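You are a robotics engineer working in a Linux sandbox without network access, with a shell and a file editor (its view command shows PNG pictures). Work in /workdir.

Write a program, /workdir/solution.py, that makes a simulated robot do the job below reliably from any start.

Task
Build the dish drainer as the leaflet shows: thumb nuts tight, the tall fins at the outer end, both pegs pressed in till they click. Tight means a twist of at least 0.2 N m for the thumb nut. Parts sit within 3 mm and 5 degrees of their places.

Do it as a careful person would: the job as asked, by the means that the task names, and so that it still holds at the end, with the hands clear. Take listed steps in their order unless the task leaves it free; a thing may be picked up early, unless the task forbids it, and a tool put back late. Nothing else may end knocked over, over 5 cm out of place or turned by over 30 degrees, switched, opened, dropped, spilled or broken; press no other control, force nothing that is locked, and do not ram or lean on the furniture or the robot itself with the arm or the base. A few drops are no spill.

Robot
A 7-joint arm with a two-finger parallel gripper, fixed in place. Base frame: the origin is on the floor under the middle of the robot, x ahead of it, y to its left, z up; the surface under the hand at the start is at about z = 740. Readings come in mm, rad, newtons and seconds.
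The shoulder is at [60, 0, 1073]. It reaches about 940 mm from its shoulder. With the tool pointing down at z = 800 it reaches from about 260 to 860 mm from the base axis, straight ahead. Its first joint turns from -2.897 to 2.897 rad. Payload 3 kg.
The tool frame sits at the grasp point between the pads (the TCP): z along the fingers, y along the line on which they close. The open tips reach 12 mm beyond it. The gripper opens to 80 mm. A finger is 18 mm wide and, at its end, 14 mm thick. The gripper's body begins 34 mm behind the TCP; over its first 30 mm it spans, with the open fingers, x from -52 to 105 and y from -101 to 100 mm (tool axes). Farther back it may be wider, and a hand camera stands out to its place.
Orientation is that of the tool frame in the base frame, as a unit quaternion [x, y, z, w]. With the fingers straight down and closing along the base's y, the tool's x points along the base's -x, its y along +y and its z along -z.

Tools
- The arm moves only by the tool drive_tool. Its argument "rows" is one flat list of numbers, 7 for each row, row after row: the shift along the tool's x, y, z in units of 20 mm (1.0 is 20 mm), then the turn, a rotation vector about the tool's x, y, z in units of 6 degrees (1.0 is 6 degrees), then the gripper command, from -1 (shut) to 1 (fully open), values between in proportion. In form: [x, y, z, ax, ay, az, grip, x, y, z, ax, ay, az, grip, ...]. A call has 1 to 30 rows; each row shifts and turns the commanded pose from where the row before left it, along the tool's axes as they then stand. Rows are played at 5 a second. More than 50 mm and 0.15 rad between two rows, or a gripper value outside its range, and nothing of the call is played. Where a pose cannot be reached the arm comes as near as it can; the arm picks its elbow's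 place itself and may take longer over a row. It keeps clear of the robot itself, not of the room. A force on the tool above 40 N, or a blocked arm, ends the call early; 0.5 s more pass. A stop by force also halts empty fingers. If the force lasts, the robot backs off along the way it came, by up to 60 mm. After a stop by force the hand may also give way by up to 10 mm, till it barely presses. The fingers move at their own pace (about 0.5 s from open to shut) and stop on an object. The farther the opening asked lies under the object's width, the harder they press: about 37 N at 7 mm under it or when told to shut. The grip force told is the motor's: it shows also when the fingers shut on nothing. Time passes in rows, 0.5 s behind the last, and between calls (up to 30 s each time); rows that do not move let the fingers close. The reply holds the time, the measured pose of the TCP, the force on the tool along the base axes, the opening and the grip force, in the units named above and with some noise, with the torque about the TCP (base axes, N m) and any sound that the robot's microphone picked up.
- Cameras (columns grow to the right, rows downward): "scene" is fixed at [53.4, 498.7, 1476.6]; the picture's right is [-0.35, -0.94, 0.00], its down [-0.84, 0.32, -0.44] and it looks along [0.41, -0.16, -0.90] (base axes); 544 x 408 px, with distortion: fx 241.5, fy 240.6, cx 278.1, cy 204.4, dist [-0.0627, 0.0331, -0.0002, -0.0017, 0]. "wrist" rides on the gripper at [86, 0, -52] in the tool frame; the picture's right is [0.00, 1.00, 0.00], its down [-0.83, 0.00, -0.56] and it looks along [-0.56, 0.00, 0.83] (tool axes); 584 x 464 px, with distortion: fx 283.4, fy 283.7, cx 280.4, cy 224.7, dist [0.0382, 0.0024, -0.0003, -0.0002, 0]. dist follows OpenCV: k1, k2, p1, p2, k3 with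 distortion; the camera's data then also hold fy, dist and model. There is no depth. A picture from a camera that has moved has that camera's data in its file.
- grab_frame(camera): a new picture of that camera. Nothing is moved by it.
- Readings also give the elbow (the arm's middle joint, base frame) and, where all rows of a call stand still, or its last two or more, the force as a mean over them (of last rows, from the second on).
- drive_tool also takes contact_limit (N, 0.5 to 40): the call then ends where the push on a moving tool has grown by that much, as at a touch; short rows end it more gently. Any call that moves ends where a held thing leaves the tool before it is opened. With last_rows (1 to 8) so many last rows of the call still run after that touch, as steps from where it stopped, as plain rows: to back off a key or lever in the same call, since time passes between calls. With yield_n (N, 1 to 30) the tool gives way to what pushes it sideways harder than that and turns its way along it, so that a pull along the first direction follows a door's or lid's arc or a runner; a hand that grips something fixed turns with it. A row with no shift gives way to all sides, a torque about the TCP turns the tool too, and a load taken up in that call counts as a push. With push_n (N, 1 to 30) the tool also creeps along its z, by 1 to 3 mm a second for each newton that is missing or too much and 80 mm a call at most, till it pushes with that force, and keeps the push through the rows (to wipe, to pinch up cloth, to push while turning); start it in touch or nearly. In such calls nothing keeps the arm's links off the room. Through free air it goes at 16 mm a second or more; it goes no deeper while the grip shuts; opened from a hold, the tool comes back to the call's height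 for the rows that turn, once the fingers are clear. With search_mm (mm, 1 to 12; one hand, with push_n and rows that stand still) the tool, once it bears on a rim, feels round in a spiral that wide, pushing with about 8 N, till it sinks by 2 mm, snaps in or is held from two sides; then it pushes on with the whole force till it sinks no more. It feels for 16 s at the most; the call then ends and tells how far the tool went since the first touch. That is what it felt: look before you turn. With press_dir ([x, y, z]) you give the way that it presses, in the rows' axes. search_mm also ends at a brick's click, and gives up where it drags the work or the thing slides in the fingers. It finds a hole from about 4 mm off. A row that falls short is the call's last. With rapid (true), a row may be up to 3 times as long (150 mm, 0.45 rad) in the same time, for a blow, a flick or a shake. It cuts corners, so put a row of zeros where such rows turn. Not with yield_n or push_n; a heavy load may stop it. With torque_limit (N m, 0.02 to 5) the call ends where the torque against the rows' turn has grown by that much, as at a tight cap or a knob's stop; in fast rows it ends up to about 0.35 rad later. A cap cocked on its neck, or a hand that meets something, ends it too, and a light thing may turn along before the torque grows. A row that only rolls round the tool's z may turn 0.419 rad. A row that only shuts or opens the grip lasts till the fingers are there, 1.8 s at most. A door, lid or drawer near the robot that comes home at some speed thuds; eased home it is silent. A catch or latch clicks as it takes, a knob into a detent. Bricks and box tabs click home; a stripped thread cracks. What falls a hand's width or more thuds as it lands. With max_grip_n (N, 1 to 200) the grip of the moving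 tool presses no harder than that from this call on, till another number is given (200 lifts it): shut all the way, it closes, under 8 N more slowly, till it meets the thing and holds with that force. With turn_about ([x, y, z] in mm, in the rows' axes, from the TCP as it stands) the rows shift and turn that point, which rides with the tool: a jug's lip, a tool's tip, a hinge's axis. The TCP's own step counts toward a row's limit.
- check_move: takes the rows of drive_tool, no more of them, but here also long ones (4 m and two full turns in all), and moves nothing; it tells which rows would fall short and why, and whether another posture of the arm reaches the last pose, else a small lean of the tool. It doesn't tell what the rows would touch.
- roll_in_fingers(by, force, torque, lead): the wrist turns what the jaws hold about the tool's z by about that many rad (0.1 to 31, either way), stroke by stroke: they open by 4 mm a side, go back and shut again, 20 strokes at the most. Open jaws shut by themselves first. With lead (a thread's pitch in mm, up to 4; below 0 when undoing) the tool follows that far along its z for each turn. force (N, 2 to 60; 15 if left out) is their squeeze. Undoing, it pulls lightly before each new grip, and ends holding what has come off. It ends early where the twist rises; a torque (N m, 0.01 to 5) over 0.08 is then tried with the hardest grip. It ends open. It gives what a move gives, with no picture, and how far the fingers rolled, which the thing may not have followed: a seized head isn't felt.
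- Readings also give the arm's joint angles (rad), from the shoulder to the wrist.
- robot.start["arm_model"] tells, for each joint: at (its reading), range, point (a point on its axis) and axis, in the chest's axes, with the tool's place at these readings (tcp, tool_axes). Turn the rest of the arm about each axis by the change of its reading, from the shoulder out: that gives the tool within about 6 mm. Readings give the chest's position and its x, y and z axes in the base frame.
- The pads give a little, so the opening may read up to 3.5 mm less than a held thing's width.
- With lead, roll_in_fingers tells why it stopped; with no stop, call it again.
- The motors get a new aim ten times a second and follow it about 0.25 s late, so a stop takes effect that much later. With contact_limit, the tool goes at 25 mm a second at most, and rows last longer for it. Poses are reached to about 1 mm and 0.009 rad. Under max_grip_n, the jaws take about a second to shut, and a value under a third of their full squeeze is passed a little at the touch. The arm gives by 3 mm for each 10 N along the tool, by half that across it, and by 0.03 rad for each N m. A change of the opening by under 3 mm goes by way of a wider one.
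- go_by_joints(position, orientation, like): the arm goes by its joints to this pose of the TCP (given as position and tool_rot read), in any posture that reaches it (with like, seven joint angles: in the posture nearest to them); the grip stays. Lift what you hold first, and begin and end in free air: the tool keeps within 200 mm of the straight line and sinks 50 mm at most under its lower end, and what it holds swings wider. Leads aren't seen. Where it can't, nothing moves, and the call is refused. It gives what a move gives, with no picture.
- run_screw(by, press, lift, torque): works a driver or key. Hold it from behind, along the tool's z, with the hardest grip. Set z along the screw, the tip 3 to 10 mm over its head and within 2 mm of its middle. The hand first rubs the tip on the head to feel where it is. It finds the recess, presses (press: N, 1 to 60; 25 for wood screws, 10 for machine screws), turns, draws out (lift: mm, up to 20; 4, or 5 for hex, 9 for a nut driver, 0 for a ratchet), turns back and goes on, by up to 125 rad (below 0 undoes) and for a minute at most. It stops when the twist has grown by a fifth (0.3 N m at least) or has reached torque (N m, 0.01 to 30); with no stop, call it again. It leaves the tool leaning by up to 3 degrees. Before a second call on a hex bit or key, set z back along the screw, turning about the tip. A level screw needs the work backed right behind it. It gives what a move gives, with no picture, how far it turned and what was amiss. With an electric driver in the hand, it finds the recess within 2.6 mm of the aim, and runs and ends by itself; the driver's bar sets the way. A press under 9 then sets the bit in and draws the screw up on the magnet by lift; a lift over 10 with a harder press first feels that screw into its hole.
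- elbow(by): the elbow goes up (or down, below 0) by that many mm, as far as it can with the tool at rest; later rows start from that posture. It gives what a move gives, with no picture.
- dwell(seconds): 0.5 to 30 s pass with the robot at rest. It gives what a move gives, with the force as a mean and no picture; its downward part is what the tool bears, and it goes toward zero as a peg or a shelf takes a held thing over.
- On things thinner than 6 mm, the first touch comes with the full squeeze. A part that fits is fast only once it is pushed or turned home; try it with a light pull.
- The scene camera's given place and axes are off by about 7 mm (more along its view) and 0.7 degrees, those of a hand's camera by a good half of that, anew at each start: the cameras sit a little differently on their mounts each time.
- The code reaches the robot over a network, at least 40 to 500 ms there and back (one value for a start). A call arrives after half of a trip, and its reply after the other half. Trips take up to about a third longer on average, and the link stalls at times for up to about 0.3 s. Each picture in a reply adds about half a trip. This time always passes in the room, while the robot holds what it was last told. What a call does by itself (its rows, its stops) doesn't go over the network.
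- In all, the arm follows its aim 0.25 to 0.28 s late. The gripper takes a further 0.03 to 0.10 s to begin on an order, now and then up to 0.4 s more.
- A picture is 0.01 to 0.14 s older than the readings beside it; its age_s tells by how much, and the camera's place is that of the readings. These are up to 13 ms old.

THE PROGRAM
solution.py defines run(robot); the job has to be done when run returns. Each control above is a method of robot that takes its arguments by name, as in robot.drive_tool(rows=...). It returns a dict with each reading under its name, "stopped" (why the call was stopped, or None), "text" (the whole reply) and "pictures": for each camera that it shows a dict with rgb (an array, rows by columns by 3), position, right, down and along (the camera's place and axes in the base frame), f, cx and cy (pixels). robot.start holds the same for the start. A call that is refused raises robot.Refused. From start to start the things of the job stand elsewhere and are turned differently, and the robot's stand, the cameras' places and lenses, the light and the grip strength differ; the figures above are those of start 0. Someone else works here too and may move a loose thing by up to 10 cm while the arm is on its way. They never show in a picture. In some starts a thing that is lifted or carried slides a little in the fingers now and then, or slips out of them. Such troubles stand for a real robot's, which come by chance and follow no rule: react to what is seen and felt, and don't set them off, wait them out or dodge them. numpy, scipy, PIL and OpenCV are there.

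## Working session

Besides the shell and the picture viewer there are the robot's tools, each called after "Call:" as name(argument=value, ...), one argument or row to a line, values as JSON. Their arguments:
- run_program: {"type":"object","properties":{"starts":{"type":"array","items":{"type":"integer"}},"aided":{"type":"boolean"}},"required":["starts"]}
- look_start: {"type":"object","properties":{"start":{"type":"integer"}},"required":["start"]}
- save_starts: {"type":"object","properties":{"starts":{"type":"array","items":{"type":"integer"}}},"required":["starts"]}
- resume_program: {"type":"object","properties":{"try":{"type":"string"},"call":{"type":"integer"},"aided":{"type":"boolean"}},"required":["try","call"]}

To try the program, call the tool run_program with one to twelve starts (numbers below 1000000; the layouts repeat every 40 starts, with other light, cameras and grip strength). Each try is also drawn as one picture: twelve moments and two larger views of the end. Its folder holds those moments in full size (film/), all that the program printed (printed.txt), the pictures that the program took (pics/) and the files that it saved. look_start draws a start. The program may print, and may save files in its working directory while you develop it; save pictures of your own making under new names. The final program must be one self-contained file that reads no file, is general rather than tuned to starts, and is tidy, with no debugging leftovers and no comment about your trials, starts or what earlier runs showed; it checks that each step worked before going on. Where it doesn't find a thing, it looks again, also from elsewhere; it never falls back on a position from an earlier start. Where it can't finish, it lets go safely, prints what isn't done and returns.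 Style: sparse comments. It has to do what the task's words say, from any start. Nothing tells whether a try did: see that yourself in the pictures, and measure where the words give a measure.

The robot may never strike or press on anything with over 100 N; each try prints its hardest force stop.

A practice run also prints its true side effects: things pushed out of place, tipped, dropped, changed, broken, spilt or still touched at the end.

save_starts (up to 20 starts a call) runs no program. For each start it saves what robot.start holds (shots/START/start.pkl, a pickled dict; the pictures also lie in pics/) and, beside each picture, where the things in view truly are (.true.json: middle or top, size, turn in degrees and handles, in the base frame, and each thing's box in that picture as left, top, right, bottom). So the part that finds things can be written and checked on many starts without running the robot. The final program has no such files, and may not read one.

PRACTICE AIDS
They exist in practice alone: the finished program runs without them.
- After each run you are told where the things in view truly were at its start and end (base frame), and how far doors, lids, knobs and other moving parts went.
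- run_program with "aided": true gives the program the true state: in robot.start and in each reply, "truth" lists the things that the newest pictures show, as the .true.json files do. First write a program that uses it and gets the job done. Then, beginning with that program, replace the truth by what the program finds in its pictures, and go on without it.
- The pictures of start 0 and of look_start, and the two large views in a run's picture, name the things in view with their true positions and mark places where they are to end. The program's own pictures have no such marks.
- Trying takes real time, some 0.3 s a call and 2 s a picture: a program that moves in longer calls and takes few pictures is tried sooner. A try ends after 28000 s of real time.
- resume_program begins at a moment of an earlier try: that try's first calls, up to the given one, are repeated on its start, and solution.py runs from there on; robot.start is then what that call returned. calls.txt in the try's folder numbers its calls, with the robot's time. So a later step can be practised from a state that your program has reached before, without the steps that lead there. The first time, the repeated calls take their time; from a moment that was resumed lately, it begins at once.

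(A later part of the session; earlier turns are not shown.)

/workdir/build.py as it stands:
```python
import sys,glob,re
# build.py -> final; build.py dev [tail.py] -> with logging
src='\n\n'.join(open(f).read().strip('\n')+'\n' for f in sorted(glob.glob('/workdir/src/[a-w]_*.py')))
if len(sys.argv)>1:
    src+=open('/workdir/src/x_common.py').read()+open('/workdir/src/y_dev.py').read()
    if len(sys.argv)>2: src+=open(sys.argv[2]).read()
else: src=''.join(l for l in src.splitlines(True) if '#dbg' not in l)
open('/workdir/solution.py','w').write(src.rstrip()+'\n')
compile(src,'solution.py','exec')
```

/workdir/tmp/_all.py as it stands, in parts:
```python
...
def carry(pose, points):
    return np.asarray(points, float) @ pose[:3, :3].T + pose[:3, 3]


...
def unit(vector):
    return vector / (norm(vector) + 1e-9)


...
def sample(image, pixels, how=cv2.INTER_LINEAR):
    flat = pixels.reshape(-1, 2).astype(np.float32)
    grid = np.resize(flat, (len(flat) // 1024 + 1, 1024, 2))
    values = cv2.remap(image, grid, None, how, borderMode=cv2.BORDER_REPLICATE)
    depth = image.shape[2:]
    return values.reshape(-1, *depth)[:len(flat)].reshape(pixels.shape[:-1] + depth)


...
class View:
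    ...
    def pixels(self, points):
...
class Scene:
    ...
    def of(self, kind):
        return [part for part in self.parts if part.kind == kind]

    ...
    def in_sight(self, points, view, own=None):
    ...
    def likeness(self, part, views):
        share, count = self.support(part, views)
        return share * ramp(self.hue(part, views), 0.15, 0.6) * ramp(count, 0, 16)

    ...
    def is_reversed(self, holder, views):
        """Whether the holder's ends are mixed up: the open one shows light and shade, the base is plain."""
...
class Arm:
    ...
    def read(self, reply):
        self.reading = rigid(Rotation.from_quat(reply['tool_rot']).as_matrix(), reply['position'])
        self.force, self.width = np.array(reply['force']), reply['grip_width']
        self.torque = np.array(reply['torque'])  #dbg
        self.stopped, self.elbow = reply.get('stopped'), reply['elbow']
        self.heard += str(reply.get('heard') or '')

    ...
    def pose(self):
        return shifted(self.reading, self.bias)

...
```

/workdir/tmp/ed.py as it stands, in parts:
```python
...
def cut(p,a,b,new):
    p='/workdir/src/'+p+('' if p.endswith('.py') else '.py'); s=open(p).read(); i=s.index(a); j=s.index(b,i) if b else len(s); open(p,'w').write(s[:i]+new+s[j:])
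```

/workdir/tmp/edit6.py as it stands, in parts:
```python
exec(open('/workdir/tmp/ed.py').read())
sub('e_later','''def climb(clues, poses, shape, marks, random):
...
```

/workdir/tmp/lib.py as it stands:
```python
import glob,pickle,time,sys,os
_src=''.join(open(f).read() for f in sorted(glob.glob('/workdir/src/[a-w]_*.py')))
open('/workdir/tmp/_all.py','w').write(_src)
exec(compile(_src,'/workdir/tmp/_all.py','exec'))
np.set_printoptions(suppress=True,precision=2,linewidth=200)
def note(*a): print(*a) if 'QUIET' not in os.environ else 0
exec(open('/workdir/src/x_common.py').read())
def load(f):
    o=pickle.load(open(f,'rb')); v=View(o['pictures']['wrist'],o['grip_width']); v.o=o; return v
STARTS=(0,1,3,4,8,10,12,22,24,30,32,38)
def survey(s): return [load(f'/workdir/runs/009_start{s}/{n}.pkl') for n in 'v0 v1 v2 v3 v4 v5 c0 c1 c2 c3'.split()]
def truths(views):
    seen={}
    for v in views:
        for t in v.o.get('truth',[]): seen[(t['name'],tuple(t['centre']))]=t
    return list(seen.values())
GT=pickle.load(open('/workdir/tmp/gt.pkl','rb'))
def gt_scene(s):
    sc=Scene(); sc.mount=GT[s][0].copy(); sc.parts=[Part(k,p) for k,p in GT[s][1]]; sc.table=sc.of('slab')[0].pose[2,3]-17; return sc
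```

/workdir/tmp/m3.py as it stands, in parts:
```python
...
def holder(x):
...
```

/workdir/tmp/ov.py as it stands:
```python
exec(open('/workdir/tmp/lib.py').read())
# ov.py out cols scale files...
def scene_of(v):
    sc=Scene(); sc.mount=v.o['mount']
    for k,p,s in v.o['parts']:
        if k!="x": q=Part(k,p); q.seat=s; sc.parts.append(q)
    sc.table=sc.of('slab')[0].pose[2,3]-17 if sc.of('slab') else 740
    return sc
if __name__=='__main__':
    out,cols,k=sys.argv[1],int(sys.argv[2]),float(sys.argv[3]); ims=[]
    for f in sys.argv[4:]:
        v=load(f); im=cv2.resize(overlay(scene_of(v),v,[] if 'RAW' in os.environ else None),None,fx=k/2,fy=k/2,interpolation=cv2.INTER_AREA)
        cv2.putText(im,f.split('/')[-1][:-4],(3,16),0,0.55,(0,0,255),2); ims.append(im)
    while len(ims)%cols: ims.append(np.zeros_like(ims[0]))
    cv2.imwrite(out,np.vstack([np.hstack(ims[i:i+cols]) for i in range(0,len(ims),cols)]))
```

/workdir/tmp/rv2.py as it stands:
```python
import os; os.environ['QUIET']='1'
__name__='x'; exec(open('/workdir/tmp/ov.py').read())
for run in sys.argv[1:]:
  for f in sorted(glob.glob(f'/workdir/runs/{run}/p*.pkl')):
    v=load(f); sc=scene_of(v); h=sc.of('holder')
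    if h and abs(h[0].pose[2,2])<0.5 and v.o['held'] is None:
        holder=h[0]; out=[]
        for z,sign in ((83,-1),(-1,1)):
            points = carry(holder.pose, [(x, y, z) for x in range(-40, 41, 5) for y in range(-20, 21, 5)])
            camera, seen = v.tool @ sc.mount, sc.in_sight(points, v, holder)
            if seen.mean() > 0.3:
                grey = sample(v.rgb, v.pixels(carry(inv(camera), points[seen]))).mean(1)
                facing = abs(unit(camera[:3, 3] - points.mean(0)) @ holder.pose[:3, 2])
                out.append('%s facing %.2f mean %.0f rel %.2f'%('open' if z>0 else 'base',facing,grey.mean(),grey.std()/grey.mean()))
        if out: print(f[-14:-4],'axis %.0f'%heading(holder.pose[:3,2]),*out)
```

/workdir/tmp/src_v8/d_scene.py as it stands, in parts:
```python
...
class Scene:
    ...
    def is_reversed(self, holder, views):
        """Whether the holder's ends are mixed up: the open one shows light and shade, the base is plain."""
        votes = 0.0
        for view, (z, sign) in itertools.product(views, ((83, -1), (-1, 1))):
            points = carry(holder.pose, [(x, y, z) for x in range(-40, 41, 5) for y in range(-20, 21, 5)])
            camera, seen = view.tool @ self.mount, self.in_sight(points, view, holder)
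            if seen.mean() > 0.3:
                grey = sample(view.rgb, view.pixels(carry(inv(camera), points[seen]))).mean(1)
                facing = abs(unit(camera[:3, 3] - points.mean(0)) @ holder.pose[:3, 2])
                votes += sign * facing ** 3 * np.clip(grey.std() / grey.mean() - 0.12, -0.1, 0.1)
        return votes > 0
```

```bash
cd /workdir; cat > tmp/fs3.py <<'E'
import os,sys; os.environ['QUIET']='1'
__name__='x'; exec(open('/workdir/tmp/ov.py').read())
new=spot_fallen
G=dict(globals()); exec(open('/workdir/tmp/src_v8/e_later.py').read(),G); old=G['spot_fallen']
ev=[e for e in pickle.load(open('/workdir/tmp/ev.pkl','rb')) if e[0].endswith('026_start101') and e[1][-1]=='p0184']
rng=np.random.default_rng(0)
for d,ps,k,mid,lk,e,n,T in ev*6:
    vs=[load(f'{d}/{p}.pkl') for p in ps[-3:]]; sc=scene_of(vs[-1]); sc.tint=vs[-1].o.get('tint',np.ones(3))
    a=(mid+rng.normal(0,30,3),190); out=[]
    for f in(old,new):
        p,l=f(sc,vs,k,*a); out+= [l, min(norm(p.middle-t) for t in T) if p else 99]
    print('old %.2f %.0f new %.2f %.0f'%tuple(out),flush=True)
E
OMP_NUM_THREADS=1 python3 tmp/fs3.py; grep "TEST\|drag\|touch\|width\|lifted\|fallen" runs/037_start192/log.txt | sed -n 12,26p; python3 tmp/rv2.py 037_start192
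```

```text
old 0.94 2 new 0.94 2
old 0.94 2 new 0.94 2
old 0.94 2 new 0.94 2
old 0.94 2 new 0.94 2
old 0.94 2 new 0.94 2
old 0.94 2 new 0.94 2
 228 WARN TEST tipped 1
 244   fallen holder [ 627. -297.  769.] up [ 0. 10. -0.] 0.91 1.17
 274   fallen holder [ 627. -297.  769.] up [ 0. 10. -0.] 0.72 0.85
 302   width 2.5 [-0.6  0.6  0.8] [-1.1 -1.5 -1.6  0.1 -0.2 -0.1] None
 305   lifted True 2.5 [-0.1  0.2 -1.3]
 333   width 2.7 [0.7 0.4 0.4] [ 0.4  0.5  0.2 -0.2  0.2  0.1] None
 336   lifted True 2.7 [ 0.6  0.1 -1.5]
 362 WARN TEST done 1
 372   width 57.5 [ 0.8 -0.4 -0.3] [-0.3 -0.5 -0.7 -0.1 -0.  -0.1] None
 375   lifted True 57.5 [ 0.2  0.2 -0.8]
 386 WARN TEST tipped 2
 402   fallen holder [ 689. -364.  781.] up [-0.  0. 10.] 0.90 1.15
 423   fallen holder [ 688. -364.  781.] up [ 0. -0. 10.] 0.88 1.11
 437   width 57.9 [ 0.1 -0.2  0. ] [-0.3 -0.4  1.1 -0.  -0.1  0. ] None
 440   lifted True 57.9 [-0.1 -0.4 -1.4]
t192/p0106 axis 102 open facing 0.20 mean 54 rel 0.21
t192/p0112 axis 102 base facing 0.64 mean 66 rel 0.20
t192/p0114 axis 102 open facing 0.63 mean 46 rel 0.32
t192/p0134 axis 120 open facing 0.53 mean 64 rel 0.29
t192/p0136 axis 120 open facing 0.31 mean 61 rel 0.23
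```

```bash
cd /workdir; RAW=1 python3 tmp/ov.py tmp/o.png 3 1 runs/037_start192/p0{106,112,114}.pkl; python3 tmp/rv2.py 035_start200 036_start200 $(cd runs; ls -d 02[2-9]* 03[0-4]* | tr '\n' ' ') 2>&1 | awk '{print}' | head -120
```

```text
t200/p0914 axis -133 open facing 0.16 mean 127 rel 0.19
t200/p0916 axis -133 open facing 0.41 mean 113 rel 0.26
t200/p0920 axis -133 open facing 0.21 mean 137 rel 0.16
t200/p0922 axis -133 open facing 0.44 mean 119 rel 0.24
t200/p0938 axis -133 open facing 0.16 mean 132 rel 0.17
t200/p0940 axis -133 open facing 0.41 mean 111 rel 0.25
t200/p0944 axis -133 open facing 0.20 mean 125 rel 0.17
t200/p0946 axis -133 open facing 0.44 mean 101 rel 0.24
t200/p0962 axis -134 open facing 0.15 mean 132 rel 0.17
t200/p0964 axis -134 open facing 0.41 mean 115 rel 0.24
t200/p0968 axis -134 open facing 0.20 mean 120 rel 0.16
t200/p0970 axis -134 open facing 0.46 mean 106 rel 0.22
t200/p0986 axis -134 open facing 0.15 mean 121 rel 0.18
t200/p0988 axis -134 open facing 0.42 mean 111 rel 0.23
t200/p0992 axis -134 open facing 0.20 mean 114 rel 0.15
t200/p0994 axis -134 open facing 0.46 mean 105 rel 0.22
t200/p1010 axis -134 open facing 0.15 mean 112 rel 0.15
t200/p1013 axis -134 open facing 0.43 mean 109 rel 0.23
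t200/p1017 axis -134 open facing 0.19 mean 118 rel 0.14
t200/p1019 axis -134 open facing 0.46 mean 103 rel 0.22
t200/p1035 axis -134 open facing 0.14 mean 118 rel 0.15
t200/p1037 axis -134 open facing 0.43 mean 111 rel 0.23
t200/p1041 axis -134 open facing 0.19 mean 127 rel 0.12
t200/p1043 axis -134 open facing 0.47 mean 112 rel 0.22
t200/p1059 axis -135 open facing 0.14 mean 117 rel 0.16
t200/p1061 axis -135 open facing 0.43 mean 104 rel 0.23
t200/p1065 axis -135 open facing 0.19 mean 117 rel 0.12
t200/p1067 axis -135 open facing 0.48 mean 106 rel 0.22
t200/p1083 axis -135 open facing 0.14 mean 113 rel 0.17
t200/p1085 axis -135 open facing 0.44 mean 104 rel 0.23
t200/p1089 axis -135 open facing 0.19 mean 106 rel 0.13
t200/p1091 axis -135 open facing 0.48 mean 97 rel 0.23
t200/p1107 axis -135 open facing 0.14 mean 118 rel 0.14
t200/p1109 axis -135 open facing 0.45 mean 106 rel 0.24
t200/p1113 axis -135 open facing 0.19 mean 105 rel 0.13
t200/p1115 axis -135 open facing 0.49 mean 108 rel 0.23
t200/p1131 axis -135 open facing 0.13 mean 106 rel 0.15
t200/p1134 axis -135 open facing 0.45 mean 107 rel 0.24
t200/p1136 axis -135 open facing 0.06 mean 130 rel 0.09
t200/p1138 axis -135 open facing 0.18 mean 111 rel 0.13
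t200/p1140 axis -135 open facing 0.49 mean 101 rel 0.23
t200/p1156 axis -136 open facing 0.13 mean 114 rel 0.14
t200/p1158 axis -136 open facing 0.45 mean 103 rel 0.24
t200/p1160 axis -136 open facing 0.05 mean 129 rel 0.07
t200/p1162 axis -136 open facing 0.18 mean 107 rel 0.12
t200/p1164 axis -136 open facing 0.49 mean 103 rel 0.22
t200/p1180 axis -136 open facing 0.12 mean 107 rel 0.17
t200/p1182 axis -136 open facing 0.46 mean 119 rel 0.23
t200/p1184 axis -136 open facing 0.04 mean 150 rel 0.07
t200/p1186 axis -136 open facing 0.18 mean 114 rel 0.11
t200/p1188 axis -136 open facing 0.49 mean 112 rel 0.22
t200/p1204 axis -136 open facing 0.13 mean 113 rel 0.15
t200/p1206 axis -136 open facing 0.46 mean 103 rel 0.23
t200/p1208 axis -136 open facing 0.04 mean 127 rel 0.08
t200/p1210 axis -136 open facing 0.17 mean 115 rel 0.12
t200/p1212 axis -136 open facing 0.50 mean 109 rel 0.22
t200/p1228 axis -136 open facing 0.12 mean 112 rel 0.15
t200/p1231 axis -136 open facing 0.47 mean 119 rel 0.23
t200/p1233 axis -136 open facing 0.04 mean 125 rel 0.10
t200/p1235 axis -136 open facing 0.17 mean 114 rel 0.11
t200/p1237 axis -136 open facing 0.50 mean 110 rel 0.22
t200/p1253 axis -136 open facing 0.12 mean 120 rel 0.14
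t200/p1255 axis -136 open facing 0.47 mean 113 rel 0.23
t200/p1257 axis -136 open facing 0.04 mean 136 rel 0.09
t200/p1259 axis -136 open facing 0.17 mean 124 rel 0.12
t200/p1261 axis -136 open facing 0.51 mean 121 rel 0.21
t200/p1277 axis -136 open facing 0.12 mean 99 rel 0.22
t200/p1279 axis -136 open facing 0.47 mean 100 rel 0.22
t200/p1281 axis -136 open facing 0.03 mean 133 rel 0.10
t200/p1283 axis -136 open facing 0.16 mean 124 rel 0.12
t200/p1285 axis -136 open facing 0.51 mean 109 rel 0.21
t200/p1301 axis -136 open facing 0.11 mean 120 rel 0.14
t200/p1303 axis -136 open facing 0.48 mean 109 rel 0.22
t200/p1305 axis -136 open facing 0.02 mean 129 rel 0.10
t200/p1307 axis -136 open facing 0.16 mean 114 rel 0.12
t200/p1309 axis -136 open facing 0.51 mean 100 rel 0.22
t200/p1325 axis -136 open facing 0.11 mean 105 rel 0.22
t200/p1328 axis -136 open facing 0.48 mean 111 rel 0.22
t200/p1330 axis -136 open facing 0.02 mean 135 rel 0.10
t200/p1332 axis -136 open facing 0.16 mean 123 rel 0.12
t200/p1334 axis -136 open facing 0.51 mean 102 rel 0.21
t200/p0046 axis 90 open facing 0.03 mean 91 rel 0.13
t200/p0048 axis 90 base facing 0.18 mean 140 rel 0.13
t200/p0050 axis 90 base facing 0.03 mean 100 rel 0.19
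t200/p0064 axis 110 open facing 0.13 mean 79 rel 0.21
t200/p0066 axis 110 base facing 0.12 mean 136 rel 0.11
t200/p0082 axis -102 base facing 0.04 mean 98 rel 0.13
t200/p0084 axis -102 open facing 0.19 mean 144 rel 0.14
t200/p0086 axis -102 open facing 0.16 mean 130 rel 0.14
t200/p0100 axis 134 open facing 0.19 mean 89 rel 0.15
t200/p0102 axis 134 base facing 0.01 mean 78 rel 0.05
t200/p0104 axis 134 open facing 0.08 mean 97 rel 0.17
t200/p0118 axis 123 open facing 0.16 mean 92 rel 0.16
t200/p0120 axis 123 base facing 0.07 mean 124 rel 0.15
t200/p0122 axis 123 open facing 0.04 mean 113 rel 0.10
t200/p0136 axis 168 open facing 0.16 mean 99 rel 0.16
t200/p0140 axis 168 open facing 0.39 mean 106 rel 0.16
t200/p0154 axis 165 open facing 0.18 mean 98 rel 0.17
t200/p0158 axis 165 open facing 0.37 mean 104 rel 0.17
rt75/p0276 axis -90 base facing 0.28 mean 67 rel 0.02
rt75/p0278 axis -90 base facing 0.05 mean 80 rel 0.04
rt75/p0280 axis -90 open facing 0.06 mean 67 rel 0.01
t101/p0478 axis -141 open facing 0.17 mean 150 rel 0.19
t101/p0480 axis -141 open facing 0.18 mean 147 rel 0.16
t101/p0482 axis -141 open facing 0.65 mean 102 rel 0.39
t101/p0677 axis -137 open facing 0.07 mean 159 rel 0.18
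t101/p0679 axis -137 open facing 0.12 mean 159 rel 0.16
t101/p0681 axis -137 open facing 0.57 mean 119 rel 0.40
rt99/p0232 axis -137 open facing 0.16 mean 122 rel 0.21
rt99/p0234 axis -137 open facing 0.45 mean 125 rel 0.20
rt99/p0238 axis -137 open facing 0.20 mean 126 rel 0.16
rt99/p0240 axis -137 open facing 0.49 mean 123 rel 0.20
rt99/p0256 axis -138 open facing 0.16 mean 117 rel 0.24
rt99/p0258 axis -138 open facing 0.44 mean 120 rel 0.24
rt99/p0262 axis -138 open facing 0.20 mean 122 rel 0.19
rt99/p0264 axis -138 open facing 0.48 mean 116 rel 0.24
rt99/p0280 axis -138 open facing 0.16 mean 111 rel 0.26
rt99/p0282 axis -138 open facing 0.44 mean 110 rel 0.25
rt99/p0286 axis -138 open facing 0.20 mean 121 rel 0.19
rt99/p0288 axis -138 open facing 0.48 mean 113 rel 0.26
```

View /workdir/tmp/o.png

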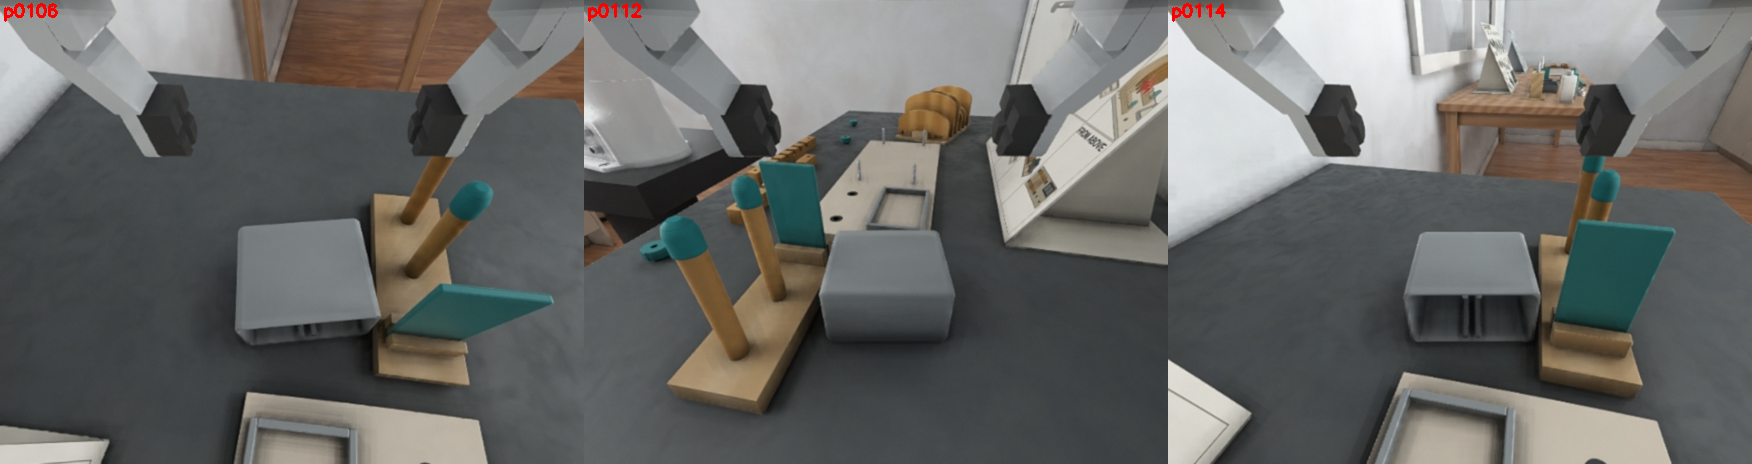

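```bash
cd /workdir; cat > tmp/rv3.py <<'E'
import os; os.environ['QUIET']='1'
__name__='x'; exec(open('/workdir/tmp/ov.py').read())
import collections
grid=np.array([(x,y) for x in range(-40,41,2) for y in range(-20,21,5)],float)
R=collections.defaultdict(list); rng=np.random.default_rng(0)
for f in sorted(glob.glob('/workdir/runs/02[2-9]*/p*.pkl')+glob.glob('/workdir/runs/03*/p*.pkl')):
    o=pickle.load(open(f,'rb')); h=[p for k,p,s in o['parts'] if k=='holder']
    if not h or o['held'] is not None or (h[0][2,2]>0.9 and rng.random()>0.012): continue
    v=load(f); sc=scene_of(v); holder=sc.of('holder')[0]
    if sc.likeness(holder,[v])<0.6: continue
    for z,sign in ((83,-1),(-1,1)):
        points=carry(holder.pose,np.c_[grid,np.full(len(grid),z)])
        camera, seen = v.tool @ sc.mount, sc.in_sight(points, v, holder)
        if seen.mean() > 0.3:
            grey = sample(v.rgb, v.pixels(carry(inv(camera), points[seen]))).mean(1)
            facing = abs(unit(camera[:3, 3] - points.mean(0)) @ holder.pose[:3, 2])
            x,y=grid[seen].T; A=np.c_[x*0+1,x,y,x*x,x*y,y*y]; res=grey-A@np.linalg.lstsq(A,grey,rcond=None)[0]
            R['open' if z>0 else 'base', 'flat' if abs(holder.pose[2,2])>0.7 else 'lying', min(int(facing*5),3)].append((grey.std()/grey.mean(),res.std()/grey.mean(),f[-22:]))
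for k in sorted(R):
    a=np.array([r[:2] for r in R[k]]); print(k,len(a),np.percentile(a[:,0],[0,10,50,90,100]),np.percentile(a[:,1],[0,10,50,90,100]).round(3)*100)
pickle.dump(dict(R),open('/workdir/tmp/rv3.pkl','wb'))
E
OMP_NUM_THREADS=1 timeout 570 python3 tmp/rv3.py
```

```text
('base', 'lying', 0) 8 [0.04 0.09 0.13 0.16 0.19] [1.9 3.1 5.9 8.6 9.4]
('open', 'flat', 1) 2 [0.31 0.32 0.35 0.37 0.38] [20.8 21.  21.7 22.4 22.6]
('open', 'flat', 2) 5 [0.27 0.29 0.38 0.43 0.46] [15.9 16.6 23.5 28.8 29.7]
('open', 'flat', 3) 12 [0.19 0.3  0.42 0.48 0.54] [15.3 15.4 23.9 31.  38.9]
('open', 'lying', 0) 79 [0.07 0.1  0.15 0.23 0.26] [ 1.9  2.5  7.3  9.1 11.7]
('open', 'lying', 1) 18 [0.15 0.16 0.2  0.23 0.23] [ 2.1  2.3  5.9 11.1 16.8]
('open', 'lying', 2) 66 [0.2  0.21 0.24 0.27 0.27] [ 2.9  5.4 15.2 18.  19.6]
```

```bash
cd /workdir; sed -i 's/sc.likeness(holder,\[v\])<0.6/sc.likeness(holder,[v])<0.35/; s/rng.random()>0.012/True/' tmp/rv3.py; cat >> tmp/rv3.py <<'E'
for k in sorted(R):
    if k[2]>=1:
        last=None
        for a,b,f in R[k]:
            if f[:-10]!=last or k[0]=='base': print(k,f,'%.2f %.3f'%(a,b))
            last=f[:-10]
E
OMP_NUM_THREADS=1 timeout 570 python3 tmp/rv3.py
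```

```text
('base', 'lying', 0) 8 [0.04 0.09 0.13 0.16 0.19] [1.9 3.1 5.9 8.6 9.4]
('base', 'lying', 3) 1 [0.2 0.2 0.2 0.2 0.2] [2.8 2.8 2.8 2.8 2.8]
('open', 'lying', 0) 82 [0.07 0.1  0.15 0.23 0.26] [ 1.9  2.5  7.4  9.6 17.6]
('open', 'lying', 1) 18 [0.15 0.16 0.2  0.23 0.23] [ 2.1  2.3  5.9 11.1 16.8]
('open', 'lying', 2) 67 [0.2  0.21 0.24 0.27 0.29] [ 2.9  5.4 15.3 18.  19.6]
('open', 'lying', 3) 1 [0.32 0.32 0.32 0.32 0.32] [20.8 20.8 20.8 20.8 20.8]
('base', 'lying', 3) 037_start192/p0112.pkl 0.20 0.028
('open', 'lying', 1) /026_start99/p0262.pkl 0.19 0.050
('open', 'lying', 1) 035_start200/p0920.pkl 0.16 0.085
('open', 'lying', 1) 036_start192/p0106.pkl 0.15 0.024
('open', 'lying', 1) 036_start200/p0140.pkl 0.16 0.021
('open', 'lying', 1) 037_start192/p0106.pkl 0.21 0.152
('open', 'lying', 2) /026_start99/p0234.pkl 0.20 0.029
('open', 'lying', 2) 035_start200/p0916.pkl 0.26 0.194
('open', 'lying', 2) 037_start192/p0134.pkl 0.29 0.179
('open', 'lying', 3) 037_start192/p0114.pkl 0.32 0.208
```

```bash
cd /workdir; RAW=1 python3 tmp/ov.py tmp/o.png 3 1 runs/026_start99/p0234.pkl runs/036_start192/p0106.pkl runs/036_start200/p0140.pkl
```

```text
(no output)
```

View /workdir/tmp/o.png

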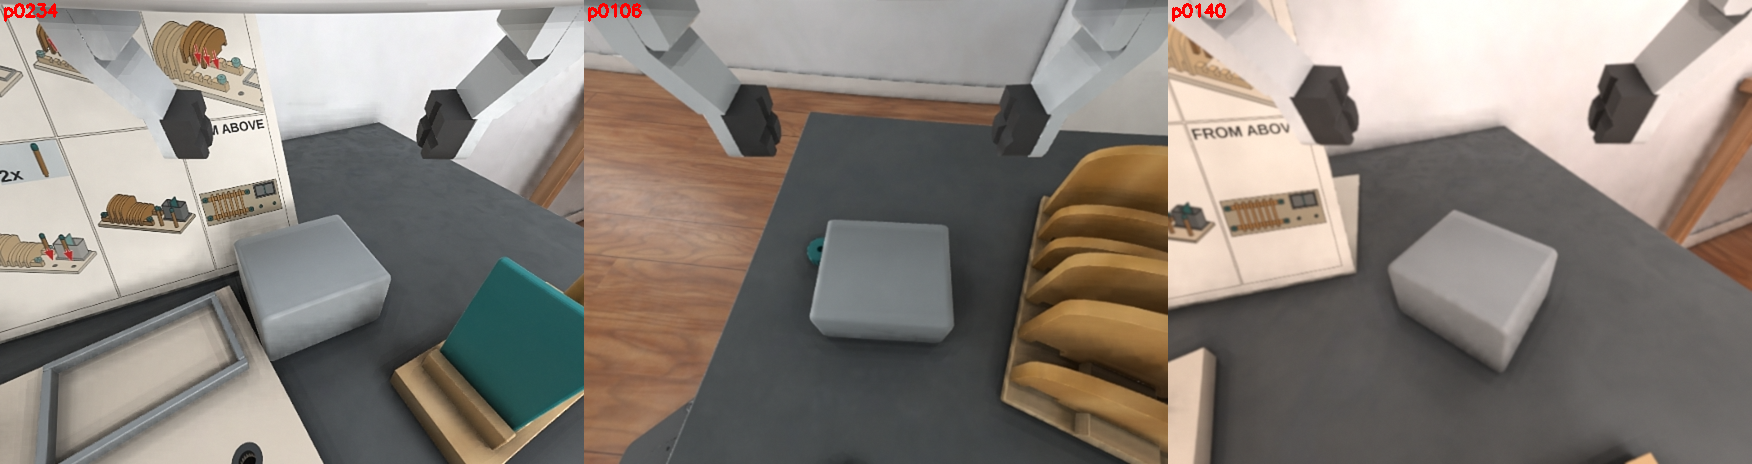

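```bash
cd /workdir; cat > tmp/edit7.py <<'E'
exec(open('/workdir/tmp/ed.py').read())
cut('d_scene','''        """Whether the holder's ends are mixed up''','''        return votes > 0''','''        """Whether the holder's ends are mixed up: the open one shows ribs, the base is smoothly shaded."""
        x, y = np.mgrid[-40:41:2, -20:21:5].reshape(2, -1)
        smooth, votes = np.c_[x ** 0, x, y, x * x, x * y, y * y], 0.0
        for view, (z, sign) in itertools.product(views, ((83, -1), (-1, 1))):
            points = carry(holder.pose, np.c_[x, y, np.full(len(x), z)])
            camera, seen = view.tool @ self.mount, self.in_sight(points, view, holder)
            if seen.mean() > 0.3:
                grey = sample(view.rgb, view.pixels(carry(inv(camera), points[seen]))).mean(1)
                detail = grey - smooth[seen] @ np.linalg.lstsq(smooth[seen], grey, rcond=None)[0]
                facing = abs(unit(camera[:3, 3] - points.mean(0)) @ holder.pose[:3, 2])
                votes += sign * facing ** 3 * min(detail.std() / grey.mean() - 0.08, 0.08)
''')
E
cat tmp/ed.py; python3 tmp/edit7.py; tail -18 src/d_scene.py
```

```text
def sub(p,a,b,c=1):
    p='/workdir/src/'+p+('' if p.endswith('.py') else '.py'); s=open(p).read(); assert a in s,(p,a); open(p,'w').write(s.replace(a,b) if c==0 else s.replace(a,b,c))
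def cut(p,a,b,new):
    p='/workdir/src/'+p+('' if p.endswith('.py') else '.py'); s=open(p).read(); i=s.index(a); j=s.index(b,i) if b else len(s); open(p,'w').write(s[:i]+new+s[j:])
                inside |= (local @ planes[:, :3].T + planes[:, 3]).max(1) < 0.5
        return inside.mean() > 0.2

    def is_reversed(self, holder, views):
        """Whether the holder's ends are mixed up: the open one shows ribs, the base is smoothly shaded."""
        x, y = np.mgrid[-40:41:2, -20:21:5].reshape(2, -1)
        smooth, votes = np.c_[x ** 0, x, y, x * x, x * y, y * y], 0.0
        for view, (z, sign) in itertools.product(views, ((83, -1), (-1, 1))):
            points = carry(holder.pose, np.c_[x, y, np.full(len(x), z)])
            camera, seen = view.tool @ self.mount, self.in_sight(points, view, holder)
            if seen.mean() > 0.3:
                grey = sample(view.rgb, view.pixels(carry(inv(camera), points[seen]))).mean(1)
                detail = grey - smooth[seen] @ np.linalg.lstsq(smooth[seen], grey, rcond=None)[0]
                facing = abs(unit(camera[:3, 3] - points.mean(0)) @ holder.pose[:3, 2])
                votes += sign * facing ** 3 * min(detail.std() / grey.mean() - 0.08, 0.08)
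        return votes > 0
```

```bash
cd /workdir; cat > tmp/rv4.py <<'E'
import os; os.environ['QUIET']='1'
__name__='x'; exec(open('/workdir/tmp/ov.py').read())
x,y=np.mgrid[-40:41:2,-20:21:5].reshape(2,-1); A=np.c_[x**0,x,y,x*x,x*y,y*y]; R=[]
for d in sorted(glob.glob('/workdir/runs/03[345]*')):
  for f in sorted(glob.glob(d+'/p*.pkl'))[-22::2]:
    v=load(f); sc=scene_of(v); h=sc.of('holder')
    if not h or h[0].seat is None: continue
    holder=h[0]; points=carry(holder.pose,np.c_[x,y,x*0+83])
    camera, seen = v.tool @ sc.mount, sc.in_sight(points, v, holder)
    if seen.mean()>0.3:
        grey = sample(v.rgb, v.pixels(carry(inv(camera), points[seen]))).mean(1)
        res=grey-A[seen]@np.linalg.lstsq(A[seen],grey,rcond=None)[0]; R.append((res.std()/grey.mean(),seen.mean(),f[-24:],sc.is_reversed(holder,[v])))
R.sort(); print(len(R),sum(r[3] for r in R)); print(*R[:8],sep='\n'); print(np.percentile([r[0] for r in R],[5,25,50]))
E
OMP_NUM_THREADS=1 timeout 570 python3 tmp/rv4.py
```

```text
235 0
(np.float64(0.0891306192366935), np.float64(0.45528455284552843), 's/035_start201/p0874.pkl', np.False_)
(np.float64(0.11933766371019697), np.float64(0.7831978319783198), 's/035_start196/p0659.pkl', np.False_)
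(np.float64(0.12510706932180343), np.float64(0.43089430894308944), 's/035_start196/p0718.pkl', np.False_)
(np.float64(0.13369444289965982), np.float64(0.7479674796747967), 's/034_start184/p0696.pkl', np.False_)
(np.float64(0.13389825636426517), np.float64(0.4986449864498645), 's/034_start188/p0756.pkl', np.False_)
(np.float64(0.13442892168330986), np.float64(0.4634146341463415), 's/034_start182/p0838.pkl', np.False_)
(np.float64(0.13790418044441546), np.float64(0.5094850948509485), 's/033_start153/p0249.pkl', np.False_)
(np.float64(0.13812655432087423), np.float64(0.48509485094850946), 's/034_start185/p0760.pkl', np.False_)
[0.14 0.19 0.22]
```

```bash
cd /workdir; sed -i 's/min(detail.std() \/ grey.mean() - 0.08, 0.08)/min(detail.std() \/ grey.mean() - 0.07, 0.07)/' src/d_scene.py; python3 build.py; python3 tmp/lint.py; python3 build.py dev; ls runs/035_start201 | grep -v "^p0"
```

```text
unused run
undefined []
2231 lines; blank runs Counter({2: 125, 3: 99})
calls.txt
film
film.png
log.txt
pics
printed.txt
solution.py
```

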